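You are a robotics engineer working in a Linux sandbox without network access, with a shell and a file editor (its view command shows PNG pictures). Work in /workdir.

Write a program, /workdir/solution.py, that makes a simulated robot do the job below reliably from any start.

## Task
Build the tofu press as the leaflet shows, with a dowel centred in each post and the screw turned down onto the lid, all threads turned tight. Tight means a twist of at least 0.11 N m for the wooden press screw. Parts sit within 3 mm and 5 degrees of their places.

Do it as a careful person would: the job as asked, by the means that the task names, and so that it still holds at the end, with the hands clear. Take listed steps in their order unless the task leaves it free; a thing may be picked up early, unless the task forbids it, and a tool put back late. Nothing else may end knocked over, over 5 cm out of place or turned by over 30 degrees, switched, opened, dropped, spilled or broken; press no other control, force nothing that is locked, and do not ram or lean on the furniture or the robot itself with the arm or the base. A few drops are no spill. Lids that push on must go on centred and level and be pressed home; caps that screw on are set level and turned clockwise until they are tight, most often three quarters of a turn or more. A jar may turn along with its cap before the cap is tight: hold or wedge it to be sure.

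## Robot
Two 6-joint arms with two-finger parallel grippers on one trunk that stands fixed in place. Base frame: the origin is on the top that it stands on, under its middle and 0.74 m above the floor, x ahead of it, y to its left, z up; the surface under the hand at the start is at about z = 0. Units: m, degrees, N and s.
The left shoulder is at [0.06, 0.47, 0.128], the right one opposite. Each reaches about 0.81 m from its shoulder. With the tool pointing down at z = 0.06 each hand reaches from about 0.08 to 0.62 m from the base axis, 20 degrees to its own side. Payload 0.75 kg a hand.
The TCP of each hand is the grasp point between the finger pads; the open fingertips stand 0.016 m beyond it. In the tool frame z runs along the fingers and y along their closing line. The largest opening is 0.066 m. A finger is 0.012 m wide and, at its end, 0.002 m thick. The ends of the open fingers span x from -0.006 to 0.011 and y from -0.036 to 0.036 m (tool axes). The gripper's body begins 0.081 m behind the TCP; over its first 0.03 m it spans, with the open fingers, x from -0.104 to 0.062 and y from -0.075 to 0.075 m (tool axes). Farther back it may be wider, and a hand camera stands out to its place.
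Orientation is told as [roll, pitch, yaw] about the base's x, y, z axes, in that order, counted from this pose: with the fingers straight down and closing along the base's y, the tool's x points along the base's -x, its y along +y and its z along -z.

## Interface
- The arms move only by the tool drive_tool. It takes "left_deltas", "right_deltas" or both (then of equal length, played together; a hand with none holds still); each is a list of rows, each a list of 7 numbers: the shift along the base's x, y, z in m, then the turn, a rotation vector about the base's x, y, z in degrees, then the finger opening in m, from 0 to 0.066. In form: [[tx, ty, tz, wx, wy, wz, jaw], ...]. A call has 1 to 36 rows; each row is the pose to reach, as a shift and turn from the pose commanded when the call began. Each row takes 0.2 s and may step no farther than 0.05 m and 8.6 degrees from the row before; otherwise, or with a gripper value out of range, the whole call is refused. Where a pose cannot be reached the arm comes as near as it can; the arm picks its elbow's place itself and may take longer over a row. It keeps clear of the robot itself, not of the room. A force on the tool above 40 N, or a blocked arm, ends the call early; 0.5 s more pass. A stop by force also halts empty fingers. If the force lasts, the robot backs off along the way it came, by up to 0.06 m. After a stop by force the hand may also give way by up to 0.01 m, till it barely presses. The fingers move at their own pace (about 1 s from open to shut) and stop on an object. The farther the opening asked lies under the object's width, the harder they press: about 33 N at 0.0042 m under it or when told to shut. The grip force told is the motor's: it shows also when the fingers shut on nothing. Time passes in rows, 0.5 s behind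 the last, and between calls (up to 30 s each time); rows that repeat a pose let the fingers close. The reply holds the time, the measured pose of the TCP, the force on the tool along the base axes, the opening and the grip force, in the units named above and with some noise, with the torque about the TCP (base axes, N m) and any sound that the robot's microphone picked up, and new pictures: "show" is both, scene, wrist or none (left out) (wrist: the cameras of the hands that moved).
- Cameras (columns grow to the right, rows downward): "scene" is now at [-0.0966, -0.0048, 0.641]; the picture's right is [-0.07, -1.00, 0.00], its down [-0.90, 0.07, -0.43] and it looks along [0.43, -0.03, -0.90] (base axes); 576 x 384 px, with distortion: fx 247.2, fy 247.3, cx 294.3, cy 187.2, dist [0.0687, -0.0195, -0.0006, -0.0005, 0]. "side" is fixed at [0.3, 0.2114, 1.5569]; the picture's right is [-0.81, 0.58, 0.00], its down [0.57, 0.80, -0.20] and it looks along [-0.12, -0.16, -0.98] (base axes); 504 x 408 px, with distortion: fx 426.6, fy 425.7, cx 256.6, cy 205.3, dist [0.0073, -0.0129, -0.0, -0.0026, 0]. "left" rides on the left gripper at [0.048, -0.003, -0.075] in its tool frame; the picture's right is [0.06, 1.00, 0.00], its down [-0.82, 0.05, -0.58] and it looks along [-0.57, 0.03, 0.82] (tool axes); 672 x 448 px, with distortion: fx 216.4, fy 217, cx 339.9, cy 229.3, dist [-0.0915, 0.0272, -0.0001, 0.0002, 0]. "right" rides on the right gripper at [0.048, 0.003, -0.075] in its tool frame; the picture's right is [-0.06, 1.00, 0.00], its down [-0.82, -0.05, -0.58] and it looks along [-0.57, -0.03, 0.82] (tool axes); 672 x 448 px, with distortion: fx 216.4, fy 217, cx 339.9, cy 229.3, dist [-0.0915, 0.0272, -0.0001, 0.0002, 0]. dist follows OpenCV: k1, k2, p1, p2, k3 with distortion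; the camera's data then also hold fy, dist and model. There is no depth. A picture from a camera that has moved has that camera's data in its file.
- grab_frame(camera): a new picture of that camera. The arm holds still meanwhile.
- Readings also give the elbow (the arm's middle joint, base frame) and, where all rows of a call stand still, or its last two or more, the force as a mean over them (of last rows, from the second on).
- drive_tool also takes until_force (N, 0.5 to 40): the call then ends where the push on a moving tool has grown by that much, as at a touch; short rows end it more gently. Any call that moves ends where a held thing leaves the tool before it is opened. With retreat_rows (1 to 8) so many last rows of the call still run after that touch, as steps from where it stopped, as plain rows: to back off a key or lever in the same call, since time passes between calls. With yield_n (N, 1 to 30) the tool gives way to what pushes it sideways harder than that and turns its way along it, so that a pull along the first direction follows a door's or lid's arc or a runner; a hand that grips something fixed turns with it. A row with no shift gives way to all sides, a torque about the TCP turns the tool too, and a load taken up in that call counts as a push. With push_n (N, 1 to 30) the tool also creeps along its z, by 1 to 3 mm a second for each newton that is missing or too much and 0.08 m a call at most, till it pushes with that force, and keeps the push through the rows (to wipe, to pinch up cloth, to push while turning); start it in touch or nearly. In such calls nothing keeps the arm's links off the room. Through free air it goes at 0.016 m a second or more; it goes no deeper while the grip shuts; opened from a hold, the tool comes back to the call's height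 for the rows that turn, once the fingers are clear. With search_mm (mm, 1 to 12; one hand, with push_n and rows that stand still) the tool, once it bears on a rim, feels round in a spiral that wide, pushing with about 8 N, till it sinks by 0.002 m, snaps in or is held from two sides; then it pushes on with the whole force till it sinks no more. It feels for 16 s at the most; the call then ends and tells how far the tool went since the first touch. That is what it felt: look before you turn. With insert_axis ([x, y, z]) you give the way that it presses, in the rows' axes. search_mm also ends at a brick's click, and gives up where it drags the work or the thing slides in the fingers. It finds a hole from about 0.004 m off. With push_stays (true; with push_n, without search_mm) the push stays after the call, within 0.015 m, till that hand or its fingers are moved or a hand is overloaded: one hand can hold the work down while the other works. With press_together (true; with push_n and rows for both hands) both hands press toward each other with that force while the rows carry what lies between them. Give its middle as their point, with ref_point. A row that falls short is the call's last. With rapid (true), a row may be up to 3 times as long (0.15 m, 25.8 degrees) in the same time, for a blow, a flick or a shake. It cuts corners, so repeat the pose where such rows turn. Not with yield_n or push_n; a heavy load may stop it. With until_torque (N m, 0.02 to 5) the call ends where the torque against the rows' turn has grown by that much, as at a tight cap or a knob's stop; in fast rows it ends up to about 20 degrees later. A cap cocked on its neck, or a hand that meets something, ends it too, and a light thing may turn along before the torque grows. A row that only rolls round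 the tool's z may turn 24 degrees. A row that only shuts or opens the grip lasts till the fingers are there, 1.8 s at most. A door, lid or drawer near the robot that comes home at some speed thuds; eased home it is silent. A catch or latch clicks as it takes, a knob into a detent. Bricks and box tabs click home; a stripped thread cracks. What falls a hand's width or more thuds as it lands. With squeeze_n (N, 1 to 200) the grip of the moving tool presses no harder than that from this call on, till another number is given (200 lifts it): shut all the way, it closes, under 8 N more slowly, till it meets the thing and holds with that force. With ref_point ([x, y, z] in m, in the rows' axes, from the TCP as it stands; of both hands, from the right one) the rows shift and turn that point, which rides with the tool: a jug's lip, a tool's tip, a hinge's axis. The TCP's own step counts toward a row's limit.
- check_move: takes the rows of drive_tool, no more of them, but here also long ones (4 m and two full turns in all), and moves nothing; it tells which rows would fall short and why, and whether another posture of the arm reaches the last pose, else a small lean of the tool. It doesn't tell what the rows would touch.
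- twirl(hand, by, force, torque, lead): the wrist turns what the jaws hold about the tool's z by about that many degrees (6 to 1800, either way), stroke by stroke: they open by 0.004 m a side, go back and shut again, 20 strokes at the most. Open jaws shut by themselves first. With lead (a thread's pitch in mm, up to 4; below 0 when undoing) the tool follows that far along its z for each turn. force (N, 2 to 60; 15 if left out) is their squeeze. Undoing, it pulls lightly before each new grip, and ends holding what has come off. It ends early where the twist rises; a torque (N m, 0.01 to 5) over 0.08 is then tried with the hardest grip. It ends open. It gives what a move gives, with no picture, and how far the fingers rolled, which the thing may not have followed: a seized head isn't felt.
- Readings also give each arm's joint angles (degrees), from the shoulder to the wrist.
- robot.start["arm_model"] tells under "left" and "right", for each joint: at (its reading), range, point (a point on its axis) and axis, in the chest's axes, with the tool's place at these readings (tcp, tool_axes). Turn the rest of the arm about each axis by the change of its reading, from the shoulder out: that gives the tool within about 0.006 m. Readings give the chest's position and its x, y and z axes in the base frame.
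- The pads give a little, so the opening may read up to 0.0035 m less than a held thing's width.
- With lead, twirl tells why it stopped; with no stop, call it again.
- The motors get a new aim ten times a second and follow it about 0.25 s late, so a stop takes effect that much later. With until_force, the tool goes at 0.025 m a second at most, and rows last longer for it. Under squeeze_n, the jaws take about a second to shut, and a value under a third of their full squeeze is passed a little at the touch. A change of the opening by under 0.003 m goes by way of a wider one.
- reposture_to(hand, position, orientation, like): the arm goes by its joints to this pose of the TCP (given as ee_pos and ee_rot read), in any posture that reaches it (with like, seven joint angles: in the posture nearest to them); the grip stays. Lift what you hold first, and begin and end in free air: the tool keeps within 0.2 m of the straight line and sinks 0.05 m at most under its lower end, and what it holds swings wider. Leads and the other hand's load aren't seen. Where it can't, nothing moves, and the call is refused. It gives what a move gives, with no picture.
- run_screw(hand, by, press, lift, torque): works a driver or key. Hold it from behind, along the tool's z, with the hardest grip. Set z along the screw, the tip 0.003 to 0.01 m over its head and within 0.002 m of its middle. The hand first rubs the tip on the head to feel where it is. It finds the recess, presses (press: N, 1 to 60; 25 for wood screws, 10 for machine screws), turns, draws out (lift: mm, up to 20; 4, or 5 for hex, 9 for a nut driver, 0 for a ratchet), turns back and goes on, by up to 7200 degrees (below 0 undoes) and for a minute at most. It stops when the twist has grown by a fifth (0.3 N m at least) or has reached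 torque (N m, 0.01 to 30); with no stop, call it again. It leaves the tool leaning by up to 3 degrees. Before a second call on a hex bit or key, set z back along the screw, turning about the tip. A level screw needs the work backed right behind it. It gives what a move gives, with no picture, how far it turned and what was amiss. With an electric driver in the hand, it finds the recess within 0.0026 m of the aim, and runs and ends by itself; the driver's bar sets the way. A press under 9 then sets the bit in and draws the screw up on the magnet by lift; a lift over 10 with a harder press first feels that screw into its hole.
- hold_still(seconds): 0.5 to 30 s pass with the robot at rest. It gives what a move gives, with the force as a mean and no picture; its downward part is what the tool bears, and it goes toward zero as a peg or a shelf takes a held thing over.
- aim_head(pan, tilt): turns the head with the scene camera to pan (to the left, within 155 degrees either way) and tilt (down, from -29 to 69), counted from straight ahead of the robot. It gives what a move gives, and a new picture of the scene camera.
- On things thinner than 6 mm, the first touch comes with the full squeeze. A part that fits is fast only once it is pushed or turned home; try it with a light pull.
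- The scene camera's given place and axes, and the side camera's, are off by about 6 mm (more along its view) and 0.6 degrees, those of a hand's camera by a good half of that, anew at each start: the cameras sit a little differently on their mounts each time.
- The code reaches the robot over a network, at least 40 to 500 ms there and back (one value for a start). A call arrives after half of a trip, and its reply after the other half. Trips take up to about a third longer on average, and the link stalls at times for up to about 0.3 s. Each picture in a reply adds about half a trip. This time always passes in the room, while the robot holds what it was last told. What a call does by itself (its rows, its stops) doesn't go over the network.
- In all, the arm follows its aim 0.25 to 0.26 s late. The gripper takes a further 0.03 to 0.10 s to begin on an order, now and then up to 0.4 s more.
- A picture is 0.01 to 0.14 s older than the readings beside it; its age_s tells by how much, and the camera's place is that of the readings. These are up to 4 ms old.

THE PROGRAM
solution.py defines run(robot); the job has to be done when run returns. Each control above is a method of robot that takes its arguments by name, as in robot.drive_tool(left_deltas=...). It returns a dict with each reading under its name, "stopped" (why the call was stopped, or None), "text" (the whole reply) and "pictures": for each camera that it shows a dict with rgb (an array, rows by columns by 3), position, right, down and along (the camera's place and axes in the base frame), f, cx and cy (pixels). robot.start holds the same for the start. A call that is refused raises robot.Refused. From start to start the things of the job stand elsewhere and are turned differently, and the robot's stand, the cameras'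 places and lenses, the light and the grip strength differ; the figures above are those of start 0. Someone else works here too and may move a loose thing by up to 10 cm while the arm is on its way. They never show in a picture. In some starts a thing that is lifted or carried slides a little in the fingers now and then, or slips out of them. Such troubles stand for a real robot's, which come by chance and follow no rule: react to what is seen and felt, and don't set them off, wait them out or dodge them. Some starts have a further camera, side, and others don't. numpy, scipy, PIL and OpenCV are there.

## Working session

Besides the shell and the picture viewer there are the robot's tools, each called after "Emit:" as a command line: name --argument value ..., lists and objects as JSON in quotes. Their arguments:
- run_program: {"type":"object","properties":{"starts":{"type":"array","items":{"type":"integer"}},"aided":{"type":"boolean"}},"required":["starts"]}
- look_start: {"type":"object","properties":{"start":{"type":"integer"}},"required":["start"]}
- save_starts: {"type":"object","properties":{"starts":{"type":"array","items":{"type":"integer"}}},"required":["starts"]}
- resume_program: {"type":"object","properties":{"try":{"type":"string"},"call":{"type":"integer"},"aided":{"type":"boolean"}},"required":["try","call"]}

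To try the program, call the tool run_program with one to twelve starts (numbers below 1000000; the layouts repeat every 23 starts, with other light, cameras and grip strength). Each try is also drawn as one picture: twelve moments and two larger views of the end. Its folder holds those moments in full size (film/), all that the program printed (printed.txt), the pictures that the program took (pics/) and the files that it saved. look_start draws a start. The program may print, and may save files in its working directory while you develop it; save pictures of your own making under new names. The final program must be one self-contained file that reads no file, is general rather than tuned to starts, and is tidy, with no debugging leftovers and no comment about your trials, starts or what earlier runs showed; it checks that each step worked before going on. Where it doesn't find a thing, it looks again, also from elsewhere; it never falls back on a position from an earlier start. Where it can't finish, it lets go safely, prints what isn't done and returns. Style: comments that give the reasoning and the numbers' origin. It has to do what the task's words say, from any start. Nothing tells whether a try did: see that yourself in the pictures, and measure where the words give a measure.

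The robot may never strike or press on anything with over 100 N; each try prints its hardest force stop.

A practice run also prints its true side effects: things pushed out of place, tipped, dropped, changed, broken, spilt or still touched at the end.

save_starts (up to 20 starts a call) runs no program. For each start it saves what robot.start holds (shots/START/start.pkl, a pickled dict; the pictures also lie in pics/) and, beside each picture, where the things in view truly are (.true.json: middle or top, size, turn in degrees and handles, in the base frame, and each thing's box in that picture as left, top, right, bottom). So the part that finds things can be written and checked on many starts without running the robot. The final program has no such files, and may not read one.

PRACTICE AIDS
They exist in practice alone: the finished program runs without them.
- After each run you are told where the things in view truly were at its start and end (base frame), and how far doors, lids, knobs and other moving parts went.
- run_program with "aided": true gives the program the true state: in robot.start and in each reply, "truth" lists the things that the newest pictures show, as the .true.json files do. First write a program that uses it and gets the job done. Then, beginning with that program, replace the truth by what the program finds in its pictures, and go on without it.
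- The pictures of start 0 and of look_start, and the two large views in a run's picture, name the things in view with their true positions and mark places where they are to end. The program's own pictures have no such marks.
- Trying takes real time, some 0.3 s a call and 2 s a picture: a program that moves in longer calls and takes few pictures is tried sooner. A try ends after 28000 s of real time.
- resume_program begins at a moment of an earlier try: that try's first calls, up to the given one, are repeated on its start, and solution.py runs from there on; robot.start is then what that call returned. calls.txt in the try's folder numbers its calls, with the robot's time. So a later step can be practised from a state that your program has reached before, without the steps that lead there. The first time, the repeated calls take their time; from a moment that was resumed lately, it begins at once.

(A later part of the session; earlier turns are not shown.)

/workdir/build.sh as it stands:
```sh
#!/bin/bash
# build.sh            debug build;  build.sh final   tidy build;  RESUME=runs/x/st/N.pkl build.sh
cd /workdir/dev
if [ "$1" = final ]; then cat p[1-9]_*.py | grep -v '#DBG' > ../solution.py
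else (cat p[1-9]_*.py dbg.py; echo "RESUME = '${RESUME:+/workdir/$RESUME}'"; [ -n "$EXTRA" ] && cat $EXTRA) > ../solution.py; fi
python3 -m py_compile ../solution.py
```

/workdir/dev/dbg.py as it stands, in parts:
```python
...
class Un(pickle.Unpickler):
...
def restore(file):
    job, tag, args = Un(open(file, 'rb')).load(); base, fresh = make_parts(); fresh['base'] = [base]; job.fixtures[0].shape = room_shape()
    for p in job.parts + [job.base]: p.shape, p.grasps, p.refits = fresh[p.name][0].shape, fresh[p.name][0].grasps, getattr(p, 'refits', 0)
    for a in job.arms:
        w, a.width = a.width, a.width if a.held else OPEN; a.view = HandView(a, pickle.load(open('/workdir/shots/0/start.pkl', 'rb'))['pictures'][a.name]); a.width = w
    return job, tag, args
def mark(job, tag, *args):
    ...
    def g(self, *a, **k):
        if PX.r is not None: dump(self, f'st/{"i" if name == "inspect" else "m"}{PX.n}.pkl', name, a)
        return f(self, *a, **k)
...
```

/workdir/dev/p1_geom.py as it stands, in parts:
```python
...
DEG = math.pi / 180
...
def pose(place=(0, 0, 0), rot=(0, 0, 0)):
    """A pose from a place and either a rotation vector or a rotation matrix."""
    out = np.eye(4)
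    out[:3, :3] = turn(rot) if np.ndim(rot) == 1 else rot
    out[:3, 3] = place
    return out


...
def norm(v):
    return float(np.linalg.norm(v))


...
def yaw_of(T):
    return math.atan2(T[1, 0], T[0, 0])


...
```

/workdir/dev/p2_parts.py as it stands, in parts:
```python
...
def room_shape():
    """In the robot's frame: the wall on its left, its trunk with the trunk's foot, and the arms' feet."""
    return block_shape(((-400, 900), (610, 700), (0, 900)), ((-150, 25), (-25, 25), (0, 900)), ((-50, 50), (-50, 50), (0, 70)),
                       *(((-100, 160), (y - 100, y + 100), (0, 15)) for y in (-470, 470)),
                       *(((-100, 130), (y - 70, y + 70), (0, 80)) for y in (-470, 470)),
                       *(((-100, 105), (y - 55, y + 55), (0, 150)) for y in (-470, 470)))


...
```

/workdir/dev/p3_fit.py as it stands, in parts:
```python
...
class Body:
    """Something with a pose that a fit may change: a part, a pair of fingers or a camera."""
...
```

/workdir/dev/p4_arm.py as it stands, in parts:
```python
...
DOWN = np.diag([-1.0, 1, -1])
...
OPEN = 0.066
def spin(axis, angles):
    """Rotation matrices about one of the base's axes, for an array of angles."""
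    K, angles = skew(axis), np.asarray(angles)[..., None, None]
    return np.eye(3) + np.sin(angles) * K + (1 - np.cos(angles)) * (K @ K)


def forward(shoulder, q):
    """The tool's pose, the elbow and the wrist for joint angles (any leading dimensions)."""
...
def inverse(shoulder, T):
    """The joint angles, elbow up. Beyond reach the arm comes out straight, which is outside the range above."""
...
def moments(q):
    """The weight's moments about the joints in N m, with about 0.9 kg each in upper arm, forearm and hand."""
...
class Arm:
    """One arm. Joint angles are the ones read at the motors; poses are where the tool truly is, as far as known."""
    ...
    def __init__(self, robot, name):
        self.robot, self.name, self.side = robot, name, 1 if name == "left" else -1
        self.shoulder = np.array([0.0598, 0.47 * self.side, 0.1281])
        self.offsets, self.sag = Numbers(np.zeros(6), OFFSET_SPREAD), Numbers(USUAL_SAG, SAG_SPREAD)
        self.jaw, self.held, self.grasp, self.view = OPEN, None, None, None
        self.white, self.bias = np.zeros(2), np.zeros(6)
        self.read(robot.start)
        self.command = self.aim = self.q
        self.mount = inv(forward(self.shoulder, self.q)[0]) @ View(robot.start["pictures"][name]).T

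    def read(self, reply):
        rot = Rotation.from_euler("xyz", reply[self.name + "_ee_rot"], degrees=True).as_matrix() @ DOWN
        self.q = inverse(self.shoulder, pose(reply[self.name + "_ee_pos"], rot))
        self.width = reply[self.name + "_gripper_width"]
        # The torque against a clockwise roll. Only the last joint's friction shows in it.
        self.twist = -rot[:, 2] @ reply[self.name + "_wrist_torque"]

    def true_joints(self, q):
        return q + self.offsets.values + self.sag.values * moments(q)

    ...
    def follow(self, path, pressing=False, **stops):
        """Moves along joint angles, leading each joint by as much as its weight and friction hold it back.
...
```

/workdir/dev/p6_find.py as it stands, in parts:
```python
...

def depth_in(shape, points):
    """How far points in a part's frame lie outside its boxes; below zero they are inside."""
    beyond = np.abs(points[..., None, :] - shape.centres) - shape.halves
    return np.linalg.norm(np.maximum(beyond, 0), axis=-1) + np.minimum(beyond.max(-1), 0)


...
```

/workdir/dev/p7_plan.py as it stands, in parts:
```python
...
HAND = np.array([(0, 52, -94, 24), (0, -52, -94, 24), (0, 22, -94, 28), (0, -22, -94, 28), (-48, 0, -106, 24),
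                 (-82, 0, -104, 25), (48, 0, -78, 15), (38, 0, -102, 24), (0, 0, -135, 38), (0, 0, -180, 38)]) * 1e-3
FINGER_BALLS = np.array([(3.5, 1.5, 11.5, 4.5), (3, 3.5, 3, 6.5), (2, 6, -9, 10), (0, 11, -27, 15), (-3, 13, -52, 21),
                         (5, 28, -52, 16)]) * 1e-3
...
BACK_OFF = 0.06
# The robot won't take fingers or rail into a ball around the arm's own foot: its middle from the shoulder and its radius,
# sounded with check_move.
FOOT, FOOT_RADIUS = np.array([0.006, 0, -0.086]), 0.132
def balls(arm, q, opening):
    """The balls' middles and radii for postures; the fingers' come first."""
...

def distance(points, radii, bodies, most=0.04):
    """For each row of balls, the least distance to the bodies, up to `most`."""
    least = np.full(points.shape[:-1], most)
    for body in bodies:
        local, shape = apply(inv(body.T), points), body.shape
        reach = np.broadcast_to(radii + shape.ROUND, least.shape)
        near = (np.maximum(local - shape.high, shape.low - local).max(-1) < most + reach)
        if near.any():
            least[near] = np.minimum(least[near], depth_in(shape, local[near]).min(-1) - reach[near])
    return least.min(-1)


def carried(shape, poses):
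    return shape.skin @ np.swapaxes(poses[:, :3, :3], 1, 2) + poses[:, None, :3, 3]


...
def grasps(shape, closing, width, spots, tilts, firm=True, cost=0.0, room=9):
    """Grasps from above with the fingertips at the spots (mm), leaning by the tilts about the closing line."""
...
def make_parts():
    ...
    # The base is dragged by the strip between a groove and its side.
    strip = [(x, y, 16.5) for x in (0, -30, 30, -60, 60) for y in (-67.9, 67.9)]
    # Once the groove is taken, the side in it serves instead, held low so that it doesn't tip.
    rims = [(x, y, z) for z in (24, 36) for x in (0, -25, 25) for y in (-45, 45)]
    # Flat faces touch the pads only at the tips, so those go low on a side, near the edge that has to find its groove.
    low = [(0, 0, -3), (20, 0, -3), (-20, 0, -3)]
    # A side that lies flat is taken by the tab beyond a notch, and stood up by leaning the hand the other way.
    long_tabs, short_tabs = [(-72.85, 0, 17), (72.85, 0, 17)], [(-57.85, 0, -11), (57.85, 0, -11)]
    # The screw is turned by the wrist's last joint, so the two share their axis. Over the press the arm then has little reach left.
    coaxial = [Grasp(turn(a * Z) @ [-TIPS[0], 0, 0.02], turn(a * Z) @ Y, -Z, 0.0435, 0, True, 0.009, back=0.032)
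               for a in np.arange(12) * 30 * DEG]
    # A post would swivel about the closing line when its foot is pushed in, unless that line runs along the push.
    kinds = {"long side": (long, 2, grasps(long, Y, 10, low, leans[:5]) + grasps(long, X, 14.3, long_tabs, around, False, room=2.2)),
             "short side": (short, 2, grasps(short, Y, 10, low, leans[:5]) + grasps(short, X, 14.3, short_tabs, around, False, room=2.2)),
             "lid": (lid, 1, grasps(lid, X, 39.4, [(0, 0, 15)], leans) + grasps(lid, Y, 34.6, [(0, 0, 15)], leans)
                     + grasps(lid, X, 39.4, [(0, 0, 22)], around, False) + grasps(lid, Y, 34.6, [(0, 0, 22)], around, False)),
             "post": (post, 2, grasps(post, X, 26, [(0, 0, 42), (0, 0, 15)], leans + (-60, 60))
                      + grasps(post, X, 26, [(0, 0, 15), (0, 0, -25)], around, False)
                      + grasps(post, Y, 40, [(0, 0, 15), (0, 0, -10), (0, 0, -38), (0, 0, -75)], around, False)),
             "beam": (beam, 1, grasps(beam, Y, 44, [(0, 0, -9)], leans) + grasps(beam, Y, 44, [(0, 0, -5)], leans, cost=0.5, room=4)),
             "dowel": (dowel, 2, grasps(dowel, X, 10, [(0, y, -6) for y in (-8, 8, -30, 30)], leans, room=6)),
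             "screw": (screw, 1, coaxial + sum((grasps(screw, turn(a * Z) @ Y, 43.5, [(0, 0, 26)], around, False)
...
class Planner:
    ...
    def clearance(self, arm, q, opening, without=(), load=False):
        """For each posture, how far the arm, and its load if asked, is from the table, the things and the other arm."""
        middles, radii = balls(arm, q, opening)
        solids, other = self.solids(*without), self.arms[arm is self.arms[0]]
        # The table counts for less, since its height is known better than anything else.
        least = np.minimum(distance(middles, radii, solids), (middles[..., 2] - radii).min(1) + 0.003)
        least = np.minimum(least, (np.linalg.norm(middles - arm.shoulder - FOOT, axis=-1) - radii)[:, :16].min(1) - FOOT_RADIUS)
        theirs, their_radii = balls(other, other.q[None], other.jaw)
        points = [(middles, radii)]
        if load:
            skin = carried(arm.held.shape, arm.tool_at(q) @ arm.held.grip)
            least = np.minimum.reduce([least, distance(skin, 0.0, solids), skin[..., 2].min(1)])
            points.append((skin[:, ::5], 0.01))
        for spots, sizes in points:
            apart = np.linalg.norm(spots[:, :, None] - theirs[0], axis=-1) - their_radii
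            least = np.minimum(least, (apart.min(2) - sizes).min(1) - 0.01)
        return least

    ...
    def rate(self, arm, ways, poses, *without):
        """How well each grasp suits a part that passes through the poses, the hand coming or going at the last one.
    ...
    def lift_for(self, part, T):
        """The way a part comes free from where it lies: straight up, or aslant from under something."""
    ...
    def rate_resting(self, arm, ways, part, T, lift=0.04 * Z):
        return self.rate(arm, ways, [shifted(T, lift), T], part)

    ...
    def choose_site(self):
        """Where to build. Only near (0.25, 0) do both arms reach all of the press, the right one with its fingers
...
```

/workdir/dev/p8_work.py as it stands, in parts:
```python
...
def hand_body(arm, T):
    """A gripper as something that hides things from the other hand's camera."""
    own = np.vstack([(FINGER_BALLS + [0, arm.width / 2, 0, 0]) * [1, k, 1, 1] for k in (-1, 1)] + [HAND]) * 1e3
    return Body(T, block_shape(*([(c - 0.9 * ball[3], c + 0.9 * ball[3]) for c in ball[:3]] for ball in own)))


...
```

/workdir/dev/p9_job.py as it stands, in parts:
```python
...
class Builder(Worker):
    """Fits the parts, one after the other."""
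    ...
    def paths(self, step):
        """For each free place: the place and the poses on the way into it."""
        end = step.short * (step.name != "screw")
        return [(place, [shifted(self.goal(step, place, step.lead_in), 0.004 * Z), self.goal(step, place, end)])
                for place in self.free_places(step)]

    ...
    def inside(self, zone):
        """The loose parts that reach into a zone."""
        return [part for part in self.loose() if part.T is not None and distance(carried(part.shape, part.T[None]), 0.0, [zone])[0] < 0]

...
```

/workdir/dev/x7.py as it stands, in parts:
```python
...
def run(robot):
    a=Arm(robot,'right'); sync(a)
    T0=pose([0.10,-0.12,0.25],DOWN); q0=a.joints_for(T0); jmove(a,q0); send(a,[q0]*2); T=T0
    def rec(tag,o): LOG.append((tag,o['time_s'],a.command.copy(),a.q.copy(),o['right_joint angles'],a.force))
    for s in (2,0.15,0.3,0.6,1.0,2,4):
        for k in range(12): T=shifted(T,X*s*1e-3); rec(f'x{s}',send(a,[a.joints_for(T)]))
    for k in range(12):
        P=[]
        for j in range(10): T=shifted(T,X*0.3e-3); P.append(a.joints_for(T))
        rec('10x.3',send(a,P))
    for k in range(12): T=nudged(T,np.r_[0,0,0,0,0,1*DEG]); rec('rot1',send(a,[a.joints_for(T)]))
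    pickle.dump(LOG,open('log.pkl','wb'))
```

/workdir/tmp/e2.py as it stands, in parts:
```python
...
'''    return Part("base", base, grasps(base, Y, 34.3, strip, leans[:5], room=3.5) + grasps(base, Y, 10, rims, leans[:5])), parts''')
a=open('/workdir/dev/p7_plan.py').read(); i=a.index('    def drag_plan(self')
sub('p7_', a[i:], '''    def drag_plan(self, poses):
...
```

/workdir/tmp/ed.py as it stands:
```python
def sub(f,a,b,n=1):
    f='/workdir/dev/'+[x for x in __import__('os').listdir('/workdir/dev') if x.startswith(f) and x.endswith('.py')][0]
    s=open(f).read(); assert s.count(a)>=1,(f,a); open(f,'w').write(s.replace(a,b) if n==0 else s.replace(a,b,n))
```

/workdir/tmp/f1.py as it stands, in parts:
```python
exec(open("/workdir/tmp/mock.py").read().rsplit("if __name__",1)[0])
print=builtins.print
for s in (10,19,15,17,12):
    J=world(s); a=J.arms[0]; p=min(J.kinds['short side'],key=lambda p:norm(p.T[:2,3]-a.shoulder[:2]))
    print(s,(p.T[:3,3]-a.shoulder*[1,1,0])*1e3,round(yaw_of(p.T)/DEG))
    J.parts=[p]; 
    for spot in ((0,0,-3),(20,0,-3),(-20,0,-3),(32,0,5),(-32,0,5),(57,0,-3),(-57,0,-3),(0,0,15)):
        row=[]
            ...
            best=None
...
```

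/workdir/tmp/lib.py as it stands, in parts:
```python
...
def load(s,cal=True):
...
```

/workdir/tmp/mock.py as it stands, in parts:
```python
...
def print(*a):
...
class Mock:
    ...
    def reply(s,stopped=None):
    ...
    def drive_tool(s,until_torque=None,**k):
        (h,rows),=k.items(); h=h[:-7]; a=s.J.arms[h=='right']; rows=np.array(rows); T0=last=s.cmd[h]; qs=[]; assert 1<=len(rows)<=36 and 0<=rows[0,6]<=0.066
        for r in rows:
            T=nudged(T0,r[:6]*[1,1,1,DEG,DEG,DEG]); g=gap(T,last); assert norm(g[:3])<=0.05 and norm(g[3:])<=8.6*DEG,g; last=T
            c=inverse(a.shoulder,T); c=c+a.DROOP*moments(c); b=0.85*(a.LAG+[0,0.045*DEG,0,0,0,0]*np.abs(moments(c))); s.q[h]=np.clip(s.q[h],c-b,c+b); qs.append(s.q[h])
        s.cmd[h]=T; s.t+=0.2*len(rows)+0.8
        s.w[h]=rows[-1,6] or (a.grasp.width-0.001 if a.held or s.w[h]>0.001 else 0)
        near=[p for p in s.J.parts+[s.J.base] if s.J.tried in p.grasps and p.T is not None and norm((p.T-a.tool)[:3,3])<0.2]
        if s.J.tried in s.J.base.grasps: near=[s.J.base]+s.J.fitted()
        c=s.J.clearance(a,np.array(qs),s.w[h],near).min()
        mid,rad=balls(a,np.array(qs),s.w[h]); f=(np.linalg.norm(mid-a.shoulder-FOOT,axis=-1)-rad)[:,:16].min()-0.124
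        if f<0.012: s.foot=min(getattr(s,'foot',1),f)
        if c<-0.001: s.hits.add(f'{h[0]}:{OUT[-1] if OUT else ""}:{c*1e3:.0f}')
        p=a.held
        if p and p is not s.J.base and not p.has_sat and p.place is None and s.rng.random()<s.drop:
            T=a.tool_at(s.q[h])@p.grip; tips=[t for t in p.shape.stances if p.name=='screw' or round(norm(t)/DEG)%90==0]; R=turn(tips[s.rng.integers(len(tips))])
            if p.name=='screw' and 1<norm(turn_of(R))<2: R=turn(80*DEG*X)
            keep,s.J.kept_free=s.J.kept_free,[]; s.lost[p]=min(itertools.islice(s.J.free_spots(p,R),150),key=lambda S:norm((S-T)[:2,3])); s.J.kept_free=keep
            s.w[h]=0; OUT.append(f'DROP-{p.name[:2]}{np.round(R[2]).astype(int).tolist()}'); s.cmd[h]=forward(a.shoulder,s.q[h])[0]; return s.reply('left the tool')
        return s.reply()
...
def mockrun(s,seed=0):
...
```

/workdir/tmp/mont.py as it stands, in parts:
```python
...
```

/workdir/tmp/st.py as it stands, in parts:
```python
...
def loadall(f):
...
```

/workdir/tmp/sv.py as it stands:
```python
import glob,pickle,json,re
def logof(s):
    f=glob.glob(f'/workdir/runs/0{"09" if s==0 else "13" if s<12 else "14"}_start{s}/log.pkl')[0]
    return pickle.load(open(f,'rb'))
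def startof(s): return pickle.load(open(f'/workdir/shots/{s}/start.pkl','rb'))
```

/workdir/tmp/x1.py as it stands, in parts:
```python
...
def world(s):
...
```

```bash
cd /workdir/tmp && cat > c6.py <<'E'
from st import *
D=pickle.load(open('/workdir/runs/026_start26/chk.pkl','rb'))
st0=pickle.load(open('/workdir/shots/0/start.pkl','rb'))
class R_: start=st0
arms={n:Arm(R_,n) for n in ('left','right')}
for a in arms.values(): a.sag.values=a.sag.values*0
room=[Body(np.eye(4),room_shape())]
rows=[]
for name,A,T,c,t in D:
    a=arms[name]; m,r=balls(a,inverse(a.shoulder,T[None]),0.03); f=(np.linalg.norm(m-a.shoulder-FOOT,axis=-1)-r)[:,:16].min()-0.124
    rows.append((f*1e3,c*1e3,'every' in t))
rows=np.array(rows)
for lo in range(-70,40,5):
    s=rows[(rows[:,0]>=lo)&(rows[:,0]<lo+5)]; print(lo,len(s),int(s[:,2].sum()),end=' | ')
print()
for lo in range(-15,40,5):
    s=rows[(rows[:,1]>=lo)&(rows[:,1]<lo+5)]; print(lo,len(s),int(s[:,2].sum()),end=' | ')
print()
for name,A,T,c,t in D:
    a=arms[name]; m,r=balls(a,inverse(a.shoulder,T[None]),0.03); f=(np.linalg.norm(m-a.shoulder-FOOT,axis=-1)-r)[:,:16].min()-0.124
    if 'every' in t and f<-0.004: print(name,round(f*1e3),round(c*1e3),(T[:3,3]-a.shoulder*[1,1,0])*1e3,T[:3,0],T[:3,2])
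E
timeout 500 python3 c6.py 2>&1 | tail -22 | cut -c1-420
```

```text
-70 1 0 | -65 5 0 | -60 5 0 | -55 14 0 | -50 24 0 | -45 30 0 | -40 37 0 | -35 21 0 | -30 40 1 | -25 36 0 | -20 36 0 | -15 42 1 | -10 40 9 | -5 28 12 | 0 20 14 | 5 15 14 | 10 9 9 | 15 6 6 | 20 6 6 | 25 11 11 | 30 5 5 | 35 4 4 | 
-15 42 1 | -10 49 2 | -5 49 4 | 0 55 6 | 5 36 2 | 10 27 5 | 15 52 10 | 20 39 12 | 25 39 23 | 30 22 12 | 35 30 20 | 
left -30 21 [110.97 -14.38  87.41] [0.43 0.9  0.11] [-0.37  0.28 -0.88]
left -9 35 [   9.99 -186.02   32.79] [-0.99  0.11  0.01] [-0.03 -0.19 -0.98]
left -8 24 [ 84.74 -93.9   72.04] [ 0.34 -0.91 -0.22] [-0.14  0.18 -0.97]
left -6 39 [  27.   -173.83   32.42] [-0.89  0.11 -0.45] [ 0.45 -0.03 -0.89]
left -7 12 [  72.88 -112.71   36.85] [-0.52  0.62  0.58] [-0.29  0.51 -0.81]
left -6 33 [157.18  23.15  80.22] [-0.73  0.66 -0.18] [ 0.25  0.02 -0.97]
right -8 36 [160.01  13.5   23.95] [-0.13  0.9   0.41] [-0.27  0.37 -0.89]
right -5 23 [ 20.16 173.74  62.8 ] [-0.99 -0.1   0.13] [-0.15  0.24 -0.96]
right -4 35 [ 35.62 127.38  70.39] [ 0.15 -0.99  0.04] [-0.51 -0.11 -0.85]
right -6 -11 [125.87  28.89  76.39] [ 0.99 -0.03  0.17] [ 0.15 -0.33 -0.93]
right -8 22 [-20.55 128.56  39.87] [-0.14 -0.98  0.16] [ 0.02 -0.16 -0.99]
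right -6 27 [-21.01 140.9   30.97] [-0.24 -0.97  0.05] [-0.05 -0.04 -1.  ]
right -14 28 [  71.29 -102.58   66.67] [ 0.04 -0.95 -0.31] [-0.1   0.31 -0.95]
```

```bash
cd /workdir/tmp && cat >> c6.py <<'E'
print('----')
F=loadall('/workdir/runs/025_start33/follow.pkl'); a=arms['left']
for r in F:
    if 155<=r['n']<=159 or 206<=r['n']<=212:
        m,rad=balls(a,r['c'][None],0.028); d=(np.linalg.norm(m-a.shoulder-FOOT,axis=-1)-rad)[0,:16]-0.124; print(r['n'],r['h'],(forward(a.shoulder,r['c'])[0][:3,3]-a.shoulder*[1,1,0])*1e3,round(d.min()*1e3),d.argmin())
o=[]
for name,A,T,c,t in D:
    a=arms[name]; m,r=balls(a,inverse(a.shoulder,T[None]),0.03); d=(np.linalg.norm(m-a.shoulder-FOOT,axis=-1)-r)[0,:16]-0.124; p=(T[:3,3]-a.shoulder*[1,1,0])*1e3
    if abs(p[1])<45 and -0.026<d.min()<0.004: o.append((round(d.min()*1e3),int(d.argmin()),'every' in t,p.round().astype(int).tolist()))
for x in sorted(o): print(*x,end=' | ')
E
timeout 500 python3 c6.py 2>&1 | sed -n '/----/,$p' | cut -c1-2500
```

```text
----
156 left [147.61  22.28  70.69] -8 5
159 left [149.18  36.55 118.89] 19 0
207 left [151.93  11.09  72.88] -9 11
209 left [151.38  16.3   50.92] -22 11
211 left [153.98  15.77  96.36] 6 11
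-25 5 False [124, 31, 84] | -25 11 False [146, 31, 24] | -24 6 False [107, -35, 82] | -24 8 False [122, 34, 76] | -24 10 False [132, 10, 30] | -23 3 False [123, 6, 37] | -23 11 False [144, -36, 65] | -22 11 False [135, -41, 34] | -21 0 False [124, 10, 78] | -21 4 False [144, -23, 68] | -21 5 False [154, 2, 27] | -21 11 False [138, -20, 74] | -20 2 False [118, -9, 90] | -20 6 False [121, -3, 78] | -20 9 False [133, -31, 25] | -19 9 False [130, 21, 56] | -18 5 False [135, 24, 62] | -18 5 False [145, 36, 27] | -18 13 False [187, -24, 29] | -16 9 False [136, 9, 78] | -16 9 False [139, 18, 55] | -15 3 False [139, 37, 50] | -15 5 False [135, -30, 68] | -14 12 False [161, 37, 45] | -13 5 False [163, 29, 57] | -13 9 False [129, 40, 41] | -12 2 False [138, 9, 31] | -12 4 False [151, 21, 29] | -12 8 False [116, -44, 82] | -11 13 False [176, 24, 61] | -9 8 False [134, -12, 74] | -9 9 False [137, -28, 33] | -8 2 False [133, -30, 43] | -8 5 True [160, 13, 24] | -7 11 False [152, -28, 65] | -6 4 False [140, -8, 49] | -6 5 True [157, 23, 80] | -6 9 True [126, 29, 76] | -5 2 False [142, -23, 77] | -4 3 False [138, 43, 26] | -4 9 False [142, -32, 85] | -3 11 True [169, -4, 33] | 0 10 True [169, 25, 23] | 2 12 False [180, -18, 58] | 3 2 True [158, -15, 45] | 
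```

```bash
cd /workdir/tmp && cat > c7.py <<'E'
from st import *
from scipy.optimize import minimize
D=pickle.load(open('/workdir/runs/026_start26/chk.pkl','rb'))
st0=pickle.load(open('/workdir/shots/0/start.pkl','rb'))
class R_: start=st0
arms={n:Arm(R_,n) for n in ('left','right')}
for a in arms.values(): a.sag.values=a.sag.values*0
M=[];free=np.array(['every' in d[-1] for d in D])
for name,A,T,c,t in D:
    a=arms[name]; m,rad=balls(a,inverse(a.shoulder,T[None]),OPEN); M.append((m[0,:22]-a.shoulder*[1,1,0])*1e3)
M=np.array(M); rad=rad[:22]*1e3
F=loadall('/workdir/runs/025_start33/follow.pkl'); a=arms['left']
ok=(balls(a,[r for r in F if r['n']==209][0]['c'][None],0.028)[0][:,:22]-a.shoulder*[1,1,0])*1e3
q=inverse(a.shoulder,pose([0.2067,0.4885,0.0561],Rotation.from_euler('xyz',[-0.6,-14.4,-88.8],degrees=True).as_matrix()@DOWN)[None])
bad=(balls(a,q-a.DROOP*moments(q),0.028)[0][:,:22]-a.shoulder*[1,1,0])*1e3
for name,idx in (('16',range(16)),('nocarr',[0,1,2,3,4,6,7,8,9,10,12,13,14,15]),('nocarr+',[0,1,2,3,4,6,7,8,9,10,12,13,14,15,20,21]),('22',range(22))):
  idx=list(idx)
  for kind in ('sph','cyl'):
    def d(p,M=M):
        m=M[:,idx]
        if kind=='sph': return (np.linalg.norm(m-[p[0],0,p[1]],axis=-1)-rad[idx]).min(1)-p[2]
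        b=np.stack([np.hypot(m[...,0]-p[0],m[...,1])-p[2]+p[3],m[...,2]-p[1]+p[3]],-1); return (np.linalg.norm(np.maximum(b,0),axis=-1)+np.minimum(b.max(-1),0)-p[3]-rad[idx]).min(1)
    loss=lambda p:np.logaddexp(0,-d(p)*np.where(free,1,-1)/2).sum()
    r=minimize(loss,[6,42,110] if kind=='sph' else [6,110,115,30],method='Nelder-Mead'); v=d(r.x)
    print(name,kind,r.x.round(),round(r.fun),'wrong',((v>0)!=free).sum(),'free min',np.sort(v[free])[:3].round(),'blocked max',np.sort(v[~free])[-3:].round(),'real ok/bad',d(r.x,ok).round(),d(r.x,bad).round())
E
timeout 500 python3 c7.py 2>&1 | tail -9 | cut -c1-200
```

```text
16 sph [  4.  39. 117.] 123 wrong 33 free min [-28. -15. -13.] blocked max [ 7. 11. 15.] real ok/bad [-12.] [-4.]
16 cyl [  5.  85. 116.  16.] 106 wrong 35 free min [-17. -15. -13.] blocked max [ 9. 10. 15.] real ok/bad [-8.] [-3.]
nocarr sph [  4.  52. 115.] 89 wrong 30 free min [-33. -10.  -9.] blocked max [ 6. 10. 15.] real ok/bad [-9.] [-3.]
nocarr cyl [  5.  91. 113.   7.] 81 wrong 36 free min [-10.  -8.  -7.] blocked max [ 7.  8. 12.] real ok/bad [-7.] [-6.]
nocarr+ sph [  4.  52. 115.] 89 wrong 30 free min [-33. -10.  -9.] blocked max [ 6. 10. 15.] real ok/bad [-9.] [-3.]
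nocarr+ cyl [  5.  91. 113.   7.] 81 wrong 36 free min [-10.  -8.  -7.] blocked max [ 7.  8. 12.] real ok/bad [-7.] [-6.]
22 sph [  7.  21. 118.] 97 wrong 35 free min [-20. -15. -10.] blocked max [ 8. 10. 11.] real ok/bad [-6.] [2.]
22 cyl [  7.  94. 114.  35.] 77 wrong 29 free min [-13. -12. -12.] blocked max [4. 7. 7.] real ok/bad [-6.] [-1.]
```

```bash
cd /workdir/tmp && cat > c8.py <<'E'
from st import *
from scipy.optimize import least_squares
out=pickle.load(open('c1.pkl','rb')); D=pickle.load(open('/workdir/runs/026_start26/chk.pkl','rb'))
k=np.array([o[0] for o in out]+[1,0]); side=np.array([1 if o[3]=='left' else -1 for o in out]+[1,1])
ex=[pose(p,Rotation.from_euler('xyz',r,degrees=True).as_matrix()@DOWN) for p,r in (([0.2067,0.4885,0.0561],[-0.6,-14.4,-88.8]),([0.2112,0.4863,0.0509],[-0.7,-16.3,91.2]))]
T=np.array([o[4] for o in out]+ex); T[:,:3,3]-=np.stack([0*side+0.0598,0.47*side,0*side],1)
R=T[:,:3,:3]; P=T[:,:3,3]*1e3; half=np.r_[np.full(len(out),33.),14,14]
def dist(p,R=R,P=P,half=half):
    x0,Rr,top,rnd=p[:4]; b=p[4:].reshape(-1,4); M=[];r=[]
    for i,(x,y,z,rad) in enumerate(b):
        for s in (1,-1):
            M.append(P+R[...,0]*x+R[...,1]*(s*(y+half*(i<3)))[:,None]+R[...,2]*z); r.append(rad)
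    m=np.stack(M,1); c=np.stack([np.hypot(np.maximum(m[...,0]-x0,0),m[...,1])-Rr+rnd,m[...,2]-top+rnd],-1)
    return (np.linalg.norm(np.maximum(c,0),axis=-1)+np.minimum(c.max(-1),0)-rnd-np.array(r))
p0=np.r_[8,115,95,15, 3,2,10,4, 0,4,-27,12, 0,5,-60,20, 0,25,-95,25, -60,0,-100,15, 45,0,-85,15]
w=np.r_[0,0,0,0.02,np.tile([.15,.15,.15,.05],6)]; w[7]=1
best=None
for s in range(8):
    def res(p): d=dist(p).min(1); return np.r_[np.where(k==1,d,np.minimum(d,0))*np.r_[np.ones(len(out)),3,3],(p-p0)*w]
    r=least_squares(res,p0+np.random.default_rng(s).normal(size=len(p0))*4,loss='soft_l1',f_scale=1.5,max_nfev=80)
    if best is None or r.cost<best.cost: best=r
p=best.x; d=dist(p).min(1); print(round(best.cost),p[:4].round(),p[4:].round().reshape(-1,4).tolist()); print(np.percentile(d[k==1],[0,2,10,25,75,90,98,100]).round(),np.sort(d[k==0])[:8].round(),d[-2:].round(),np.bincount(dist(p).argmin(1)//2))
for i in np.argsort(-np.abs(d)*(k==1))[:10]: print(round(d[i]),dist(p)[i].argmin()//2,P[i].round(),R[i,:,0],R[i,:,2])
E
timeout 500 python3 c8.py 2>&1 | tail -13 | cut -c1-230
```

```text
1022 [  7. 115.  92.  -2.] [[2.0, -1.0, 8.0, 4.0], [1.0, 1.0, -27.0, 13.0], [-3.0, 1.0, -59.0, 26.0], [-0.0, 25.0, -94.0, 30.0], [-61.0, 5.0, -102.0, 18.0], [38.0, 1.0, -83.0, 10.0]]
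[-11.  -7.  -4.  -2.   3.   4.   8.  12.] [-9. -6. -4. -4. -4. -3. -3. -3.] [-1. -6.] [166 121 141   0   2  12]
12 2 [   4. -207.   54.] [ 0.79  0.34 -0.51] [-0.34 -0.45 -0.83]
11 2 [172. 117.  78.] [-0.88  0.44  0.17] [ 0.19  0.66 -0.73]
-11 1 [159.  15.  72.] [ 0.18 -0.9  -0.4 ] [ 0.04  0.41 -0.91]
-10 2 [149.  11.  44.] [ 0.93 -0.37 -0.02] [-0.    0.05 -1.  ]
-10 2 [166.   2.  36.] [0.13 0.99 0.05] [-0.1   0.06 -0.99]
9 2 [ 147. -117.   45.] [-0.99 -0.16 -0.04] [ 0.08 -0.25 -0.97]
-9 0 [115. -46.  44.] [-0.94  0.2   0.29] [-0.32 -0.11 -0.94]
-9 1 [160.  11.  67.] [-0.17 -0.93 -0.31] [ 0.02  0.31 -0.95]
9 2 [169. -57.  54.] [-0.51  0.85 -0.12] [ 0.14 -0.05 -0.99]
-9 2 [-17. 140.  43.] [ 0.53 -0.82  0.21] [ 0.17 -0.14 -0.97]
```

```bash
cd /workdir/tmp && python3 - <<'E'
s=open('c8.py').read()
s=s.replace("c=np.stack([np.hypot(np.maximum(m[...,0]-x0,0),m[...,1])-Rr+rnd,m[...,2]-top+rnd],-1)","c=np.stack([np.hypot(np.maximum(m[...,0]-x0+rnd,0),np.maximum(np.abs(m[...,1])-Rr+rnd,0))-rnd,m[...,2]-top],-1)").replace("np.minimum(c.max(-1),0)-rnd-","np.minimum(c.max(-1),0)-").replace("np.r_[8,115,95,15,","np.r_[112,112,92,70,").replace("np.r_[0,0,0,0.02,","np.r_[0,0,0,0,")
open('c9.py','w').write(s)
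E
timeout 500 python3 c9.py 2>&1 | tail -13 | cut -c1-230
```

```text
795 [115. 108.  90.  91.] [[3.0, -1.0, 8.0, 6.0], [2.0, 3.0, -23.0, 14.0], [-2.0, 4.0, -55.0, 27.0], [11.0, 53.0, -102.0, 29.0], [-63.0, -7.0, -102.0, 19.0], [43.0, 0.0, -83.0, 12.0]]
[-7. -5. -4. -2.  2.  4.  8. 11.] [-8. -4. -3. -3. -3. -2. -2. -1.] [-2. -4.] [148 128 148   5   2  11]
11 1 [ -20. -153.  100.] [-0.91  0.35 -0.21] [ 0.12 -0.26 -0.96]
10 2 [  9. 180.  45.] [-0.42  0.85  0.31] [-0.07  0.31 -0.95]
10 1 [   5. -148.   90.] [ 0.7   0.68 -0.24] [-0.18 -0.15 -0.97]
10 1 [ -24. -164.   61.] [ 0.85  0.5  -0.19] [-0.23  0.03 -0.97]
8 1 [ -6. 151.  90.] [-0.71  0.7  -0.04] [ 0.16  0.1  -0.98]
8 2 [ 12. 158.  34.] [ 0.68 -0.72 -0.1 ] [-0.29 -0.15 -0.95]
8 2 [ 147. -117.   45.] [-0.99 -0.16 -0.04] [ 0.08 -0.25 -0.97]
7 2 [169. -57.  54.] [-0.51  0.85 -0.12] [ 0.14 -0.05 -0.99]
-7 2 [166.   2.  36.] [0.13 0.99 0.05] [-0.1   0.06 -0.99]
-7 2 [149.  11.  44.] [ 0.93 -0.37 -0.02] [-0.    0.05 -1.  ]
```

```bash
cd /workdir/tmp && cat > e3.py <<'E'
from ed import sub
a=open('/workdir/dev/p7_plan.py').read(); i=a.index("# The robot won't take fingers"); j=a.index('def distance(')
sub('p7_',a[i:j],'''# The robot refuses to take a hand into an upright cylinder around the arm's own foot, and for that it counts a finger
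# as these balls. The cylinder's middle from the shoulder, its radius and its top were sounded with check_move, as were the balls.
SLIM_BALLS = np.array([(2, -1, 8, 4), (1, 1, -27, 13), (-3, 1, -59, 26)]) * 1e-3
FOOT_AHEAD, FOOT = 0.007, np.array([0.115, 0.092])


def hand_balls(opening, finger=FINGER_BALLS):
    return np.vstack([(finger + [0, opening / 2, 0, 0]) * [1, k, 1, 1] for k in (-1, 1)] + [HAND])


def moved(points, poses):
    """The points once for each pose."""
    return points @ np.swapaxes(poses[:, :3, :3], 1, 2) + poses[:, None, :3, 3]


def outside(beyond):
    """The distance from a solid, given how far points are beyond each of its pairs of faces; below zero inside."""
    return np.linalg.norm(np.maximum(beyond, 0), axis=-1) + np.minimum(beyond.max(-1), 0)


def off_foot(arm, q, opening):
    """How far the hand is from that cylinder. The robot goes by its readings, not by where the hand truly is."""
    own = hand_balls(opening, SLIM_BALLS)
    x, y, z = np.moveaxis(moved(own[:, :3], forward(arm.shoulder * Z - FOOT_AHEAD * X, q)[0]), -1, 0)
    return (outside(np.stack([np.hypot(x, y), z], -1) - FOOT) - own[:, 3]).min(1)


def balls(arm, q, opening):
    """The middles, for each posture, and the radii of balls that cover the hand and the arm."""
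    joints, own = arm.true_joints(q), hand_balls(opening)
    T, elbow, wrist = forward(arm.shoulder, joints)
    # The upper arm runs straight up to a corner, and from there 60 mm forward to the elbow.
    upper = 0.3 * (spin(Z, joints[:, 0]) @ spin(Y, joints[:, 1]))[..., 2]
    links = [wrist + f * (elbow - wrist) for f in np.linspace(0, 1, 7)] + [arm.shoulder + f * upper for f in (1, 0.8, 0.6)]
    return np.concatenate([moved(own[:, :3], T), np.stack(links, 1)], 1), np.r_[own[:, 3], [0.036] * 6, 0.048, 0.04, 0.04, 0.04]


''')
sub('p7_','''def outside(beyond):
    """The distance from a solid, given how far points are beyond each of its pairs of faces; below zero inside."""
    return np.linalg.norm(np.maximum(beyond, 0), axis=-1) + np.minimum(beyond.max(-1), 0)


''','')
sub('p6_','''def depth_in(shape, points):
    """How far points in a part's frame lie outside its boxes; below zero they are inside."""
    beyond = np.abs(points[..., None, :] - shape.centres) - shape.halves
    return np.linalg.norm(np.maximum(beyond, 0), axis=-1) + np.minimum(beyond.max(-1), 0)
''','''def outside(beyond):
    """The distance from a solid, given how far points are beyond each of its pairs of faces; below zero inside."""
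    return np.linalg.norm(np.maximum(beyond, 0), axis=-1) + np.minimum(beyond.max(-1), 0)


def depth_in(shape, points):
    """How far points in a part's frame lie outside each of its boxes."""
    return outside(np.abs(points[..., None, :] - shape.centres) - shape.halves)
''')
sub('p7_','''    return shape.skin @ np.swapaxes(poses[:, :3, :3], 1, 2) + poses[:, None, :3, 3]
''','''    return moved(shape.skin, poses)
''')
sub('p7_','''        least = np.minimum(distance(middles, radii, solids), (middles[..., 2] - radii).min(1) + 0.003)
''','''        least = np.minimum.reduce([distance(middles, radii, solids), (middles[..., 2] - radii).min(1) + 0.003, off_foot(arm, q, opening)])
''')
sub('p7_','''        least = np.minimum(least, (np.linalg.norm(middles - arm.shoulder - FOOT, axis=-1) - radii)[:, :16].min(1) - FOOT_RADIUS)
''','')
sub('p8_','''    own = np.vstack([(FINGER_BALLS + [0, arm.width / 2, 0, 0]) * [1, k, 1, 1] for k in (-1, 1)] + [HAND]) * 1e3
''','''    own = hand_balls(arm.width) * 1e3
''')
E
python3 e3.py; cd ..; ./build.sh; cd tmp; python3 - <<'E'
s=open('mock.py').read()
s=s.replace("mid,rad=balls(a,np.array(qs),s.w[h]); f=(np.linalg.norm(mid-a.shoulder-FOOT,axis=-1)-rad)[:,:16].min()-0.124","f=off_foot(a,np.array(qs),s.w[h]).min()")
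open('mock.py','w').write(s)
s=open('f1.py').read()
s=s.replace("f=(np.linalg.norm(m-a.shoulder-FOOT,axis=-1)-r)[:,:16].min()-0.124","f=off_foot(a,q,g.opening).min()").replace("(0,0,15))","(0,0,15),(20,0,12),(-20,0,12),(45,0,12),(-45,0,12))").replace("(10,19,15,17,12)","(10,19,15)")
open('f1.py','w').write(s)
E
timeout 200 python3 f1.py 2>&1 | tail -50 | cut -c1-100 | paste - - - | sed 's/   */  /g'
```

```text
10 [148.36  14.36  34.82] -89	  (0, 0, -3)  -5  -6  -6  -  -8	  (20, 0, -3)  -6  -8  -5  -  -2
  (-20, 0, -3)  -4  -2  -5  -  -9	  (32, 0, 5)  2  -1  3  -  5	  (-32, 0, 5)  3  -  3  -  -4
  (57, 0, -3)  2  -5  8 -12  16	  (-57, 0, -3)  5  -  -2  -  -5	  (0, 0, 15)  1  0  1  -  2
  (20, 0, 12)  0  -1  3  -  4	  (-20, 0, 12)  3  5  3  -  2	  (45, 0, 12)  5  1  9  -1  13
  (-45, 0, 12)  11  -  10  -  3	19 [136.78  35.83  34.24] 89	  (0, 0, -3) -11 -11 -11 -16  -
  (20, 0, -3)  -9  -9  - -15  -	  (-20, 0, -3) -14 -12 -15 -16  -	  (32, 0, 5)  1  -5  -  -6  -
  (-32, 0, 5) -16 -13 -17 -10  -	  (57, 0, -3)  -  -4  -  -5  -	  (-57, 0, -3) -14 -11 -18  -9  -
  (0, 0, 15) -10  -9  -9  -9  -	  (20, 0, 12)  -3  -3  -  -4  -	  (-20, 0, 12) -14 -12 -15 -10  -
  (45, 0, 12)  9  4  -  3  -	  (-45, 0, 12) -15 -11 -18  -7  -	15 [155.01  17.1  41.58] 80
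  (0, 0, -3)  9  2  13  -6  -	  (20, 0, -3)  12  6  20  -4  -	  (-20, 0, -3)  5  1  8  -6  -
  (32, 0, 5)  21  16  -  4  -	  (-32, 0, 5)  5  1  9  -0  -	  (57, 0, -3)  27  14  -  7  -
  (-57, 0, -3)  5  3  5  2  3	  (0, 0, 15)  13  7  18  1  -	  (20, 0, 12)  18  12  25  6  -
  (-20, 0, 12)  8  3  11  -1  -	  (45, 0, 12)  29  23  -  13  -	  (-45, 0, 12)  6  3  8  2  10
```

```bash
cd /workdir/tmp && python3 - <<'E'
from ed import sub
sub('p7_','''    # The screw is turned by''','''    # A side that stands close to an arm's foot can be taken only by an upper corner.
    corners = [(x, 0, 12) for x in (-45, 45, -58, 58)]
    # The screw is turned by''')
sub('p7_','''grasps(long, X, 14.3, long_tabs, around, False, room=2.2)),''','''grasps(long, X, 14.3, long_tabs, around, False, room=2.2)),''')
sub('p7_','''grasps(short, Y, 10, low, leans[:5]) + grasps(short, X, 14.3, short_tabs, around, False, room=2.2)),''','''grasps(short, Y, 10, low, leans[:5]) + grasps(short, Y, 10, corners, leans, False, room=6)
                            + grasps(short, X, 14.3, short_tabs, around, False, room=2.2)),''')
sub('p7_','''- own[:, 3]).min(1)

''','''- own[:, 3]).min(1) - arm.shyness

''')
sub('p4_','''        self.white, self.bias = np.zeros(2), np.zeros(6)''','''        self.white, self.bias, self.shyness = np.zeros(2), np.zeros(6), 0.0''')
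sub('p4_','''                self.command = self.aim = self.q
                raise''','''                self.command = self.aim = self.q
                # Refused near its own foot, the arm keeps a little farther from it from now on.
                self.shyness = min(self.shyness + 0.004 * ("robot's body" in reply["text"]), 0.008)
                raise''')
s=open('/workdir/dev/dbg.py').read()
s=s.replace("    for a in job.arms:\n        w, a.width","    for a in job.arms:\n        a.shyness = getattr(a, 'shyness', 0)\n        w, a.width")
open('/workdir/dev/dbg.py','w').write(s)
E
cd ..; ./build.sh; cd tmp; cat > f3.py <<'E'
exec(open("/workdir/tmp/mock.py").read().rsplit("if __name__",1)[0])
print=builtins.print
for s in map(int,sys.argv[1:]):
    J=world(s); S=J.choose_site(); print(s,'site',S[:2,3]*1e3,round(yaw_of(S)/DEG),'leaflet',J.leaflet.T[:2,3]*1e3,round(yaw_of(J.leaflet.T)/DEG))
    for p in J.kinds['dowel']+J.kinds['post']:
        r=[J.rate_resting(a,p.grasps,p,p.T,J.lift_for(p,p.T)) for a in J.arms]
        print('  ',p.name,p.T[:3,3]*1e3,'y',p.T[:3,1],'z',p.T[:3,2],[(int(np.isfinite(x).sum()),round(float(x.max()),2)) for x in r])
E
timeout 200 python3 f3.py 9 15 22 2 10 2>&1 | tail -30 | cut -c1-170
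```

```text
9 site [250.  -5.] 0 leaflet [528.55  21.05] 1
   dowel [ 352.09 -271.75   24.46] y [-1. -0. -0.] z [-0. -0.  1.] [(0, -inf), (18, 1.67)]
   dowel [ 351.9  -201.16   23.08] y [-1.    0.01 -0.01] z [-0.01  0.    1.  ] [(0, -inf), (18, 1.63)]
   post [  77.18 -157.05   82.1 ] y [-0.59 -0.8   0.  ] z [0. 0. 1.] [(22, 2.0), (81, 2.0)]
   post [ 624.9  -189.26   14.51] y [ 0.43 -0.9  -0.05] z [0.9  0.43 0.03] [(0, -inf), (0, -inf)]
15 site [250.  -5.] 0 leaflet [531.93  34.46] -1
   dowel [ 332.05 -263.33   22.75] y [-1.   -0.05  0.03] z [0.03 0.   1.  ] [(0, -inf), (17, 1.62)]
   dowel [ 334.83 -333.28   22.97] y [-1.   -0.05  0.01] z [0.01 0.   1.  ] [(0, -inf), (11, 1.62)]
   post [ 600.47 -341.84   12.51] y [-0.21 -0.98 -0.02] z [ 0.98 -0.21 -0.  ] [(0, -inf), (30, 1.97)]
   post [ 626.99 -419.9    80.09] y [-0.95  0.32 -0.01] z [-0.    0.01  1.  ] [(0, -inf), (56, 2.0)]
22 site [250.  10.] 8 leaflet [463.83 -34.5 ] -4
   dowel [ 243.98 -218.43   23.21] y [-0.98 -0.2  -0.01] z [-0.01 -0.    1.  ] [(0, -inf), (4, 1.62)]
   dowel [ 230.03 -149.23   21.52] y [-0.98 -0.2   0.01] z [0.01 0.   1.  ] [(0, -inf), (15, 1.55)]
   post [ 359.42 -499.28   14.24] y [-0.93 -0.35 -0.04] z [ 0.35 -0.93  0.01] [(0, -inf), (45, 2.0)]
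   post [ 257.46 -298.82   89.91] y [1.   0.01 0.  ] z [-0.    0.01  1.  ] [(0, -inf), (92, 2.0)]
2 site [250.  -5.] 0 leaflet [529.29 -15.07] 1
   dowel [ 355.7  -205.25   21.96] y [-1.   -0.03 -0.01] z [-0.01 -0.    1.  ] [(0, -inf), (16, 1.57)]
   dowel [ 358.29 -275.2    21.75] y [-1.   -0.04 -0.01] z [-0.01 -0.    1.  ] [(0, -inf), (10, 1.56)]
   post [ 116.62 -252.77   81.75] y [-0.45  0.89  0.  ] z [0.01 0.   1.  ] [(0, -inf), (81, 2.0)]
   post [ 327.4  -529.93   82.11] y [-0.86  0.51 -0.  ] z [0.01 0.01 1.  ] [(0, -inf), (86, 2.0)]
10 site [250.  -5.] 0 leaflet [467.45  -5.63] -4
   dowel [ 285.93 -249.21   22.09] y [-1.    0.    0.01] z [ 0.01 -0.    1.  ] [(0, -inf), (11, 1.57)]
   dowel [ 286.06 -178.62   21.11] y [-1.   -0.    0.01] z [0.01 0.   1.  ] [(0, -inf), (17, 1.53)]
   post [ 410.8  -254.1    89.52] y [-0.81  0.59 -0.  ] z [-0. -0.  1.] [(0, -inf), (56, 2.0)]
   post [ 422.65 -348.69   89.75] y [-0.59 -0.81  0.  ] z [0. 0. 1.] [(0, -inf), (63, 2.0)]
```

View /workdir/shots/9/pics/000_scene.png

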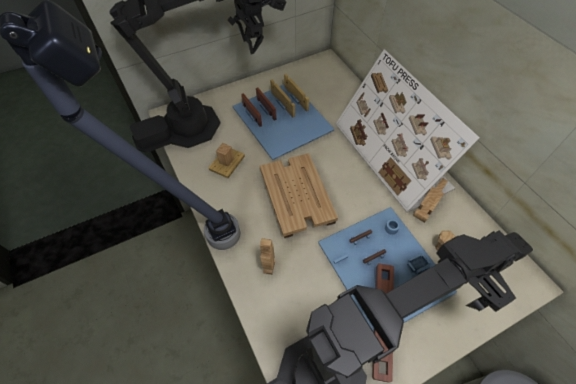

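```bash
cd /workdir/tmp && cat > f4.py <<'E'
exec(open("/workdir/tmp/mock.py").read().rsplit("if __name__",1)[0])
def ma(self,part,paths,_o=Builder.move_aside):
    if part.name=='dowel':
        P=builtins.print; P('dowel at',part.T[:3,3]*1e3,'base',self.base.T[:2,3]*1e3,round(yaw_of(self.base.T)/DEG),'goal',paths[0][-1][:3,3]*1e3)
        for a in self.arms:
            h=self.rate_resting(a,part.grasps,part,part.T,self.lift_for(part,part.T)); P(a.name,'here',np.flatnonzero(np.isfinite(h)).tolist())
            for path in paths: P('    there',np.flatnonzero(np.isfinite(self.rate(a,part.grasps,path,part))).tolist())
        P([ (k,(g.T[:3,3]*1e3).round().astype(int).tolist(),round(math.asin(g.T[1,2])/DEG)) for k,g in enumerate(part.grasps)][::2])
        raise RuntimeError('TIMEOUT')
    _o(self,part,paths)
Builder.move_aside=ma
mockrun(int(sys.argv[1]))
E
(timeout 200 python3 f4.py 15 > m1.txt 2>&1 & timeout 200 python3 f4.py 22 > m2.txt 2>&1; wait); cat m1.txt m2.txt | cut -c1-800 | tail -20
```

```text
dowel at [ 334.83 -333.28   22.97] base [249.98  -4.95] -180 goal [362.02  14.98 147.68]
left here []
    there [4, 5, 8, 9, 12, 13, 28, 32, 33, 36, 37, 40, 41]
    there [34, 35]
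right here [2, 3, 6, 7, 10, 14, 15, 45, 48, 49, 52, 53]
    there [34, 35]
    there [4, 5, 8, 9, 12, 13, 28, 29, 32, 33, 36, 37, 40, 41]
[(0, [0, -12, 9], 0), (2, [0, -7, 9], -15), (4, [0, -15, 8], 15), (6, [0, -4, 9], -30), (8, [0, -19, 5], 30), (10, [0, 0, 7], -45), (12, [0, -21, 2], 45), (14, [0, 5, 9], 0), (16, [0, 9, 9], -15), (18, [0, 1, 8], 15), (20, [0, 12, 9], -30), (22, [0, -3, 5], 30), (24, [0, 16, 7], -45), (26, [0, -5, 2], 45), (28, [0, -34, 9], 0), (30, [0, -29, 9], -15), (32, [0, -37, 8], 15), (34, [0, -26, 9], -30), (36, [0, -41, 5], 30), (38, [0, -22, 7], -45), (40, [0, -43, 2], 45), (42, [0, 26, 9], 0), (44, [0, 31, 9], -15), (46, [0, 23, 8], 15), (48, [0, 34, 9], -30), (50, [0, 19, 5], 30), (52, [0, 38, 7], -45), (54, [0, 17, 2], 45)]
15:0 via-beR drag loL4.9 loL4.7 shL4.8 shL4.8 liL4.9 poR4.7 via-poR poR4.2 beR4.6 doR3.8 re-do1 TIMEOUT []  562s cpu 54
dowel at [ 230.03 -149.23   21.52] base [249.98  10.04] 8 goal [363.63   5.84 147.75]
left here []
    there [2, 34, 35]
    there [0, 1, 4, 5, 8, 9, 12, 13, 28, 29, 32, 33, 36, 37, 40, 41]
right here [0, 1, 2, 3, 6, 7, 10, 11, 14, 15, 16, 17, 18, 19, 22, 23]
    there [4, 5, 8, 9, 12, 13, 32, 33, 36, 37, 40, 41]
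    there []
[(0, [0, -12, 9], 0), (2, [0, -7, 9], -15), (4, [0, -15, 8], 15), (6, [0, -4, 9], -30), (8, [0, -19, 5], 30), (10, [0, 0, 7], -45), (12, [0, -21, 2], 45), (14, [0, 5, 9], 0), (16, [0, 9, 9], -15), (18, [0, 1, 8], 15), (20, [0, 12, 9], -30), (22, [0, -3, 5], 30), (24, [0, 16, 7], -45), (26, [0, -5, 2], 45), (28, [0, -34, 9], 0), (30, [0, -29, 9], -15), (32, [0, -37, 8], 15), (34, [0, -26, 9], -30), (36, [0, -41, 5], 30), (38, [0, -22, 7], -45), (40, [0, -43, 2], 45), (42, [0, 26, 9], 0), (44, [0, 31, 9], -15), (46, [0, 23, 8], 15), (48, [0, 34, 9], -30), (50, [0, 19, 5], 30), (52, [0, 38, 7], -45), (54, [0, 17, 2], 45)]
22:0 via-beR drag loL4.9 loL4.7 shL4.7 shL4.7 liL4.7 poR4.7 via-poR poR4.7 beR4.6 doR3.8 re-do1 TIMEOUT [] foot 9 547s cpu 56
```

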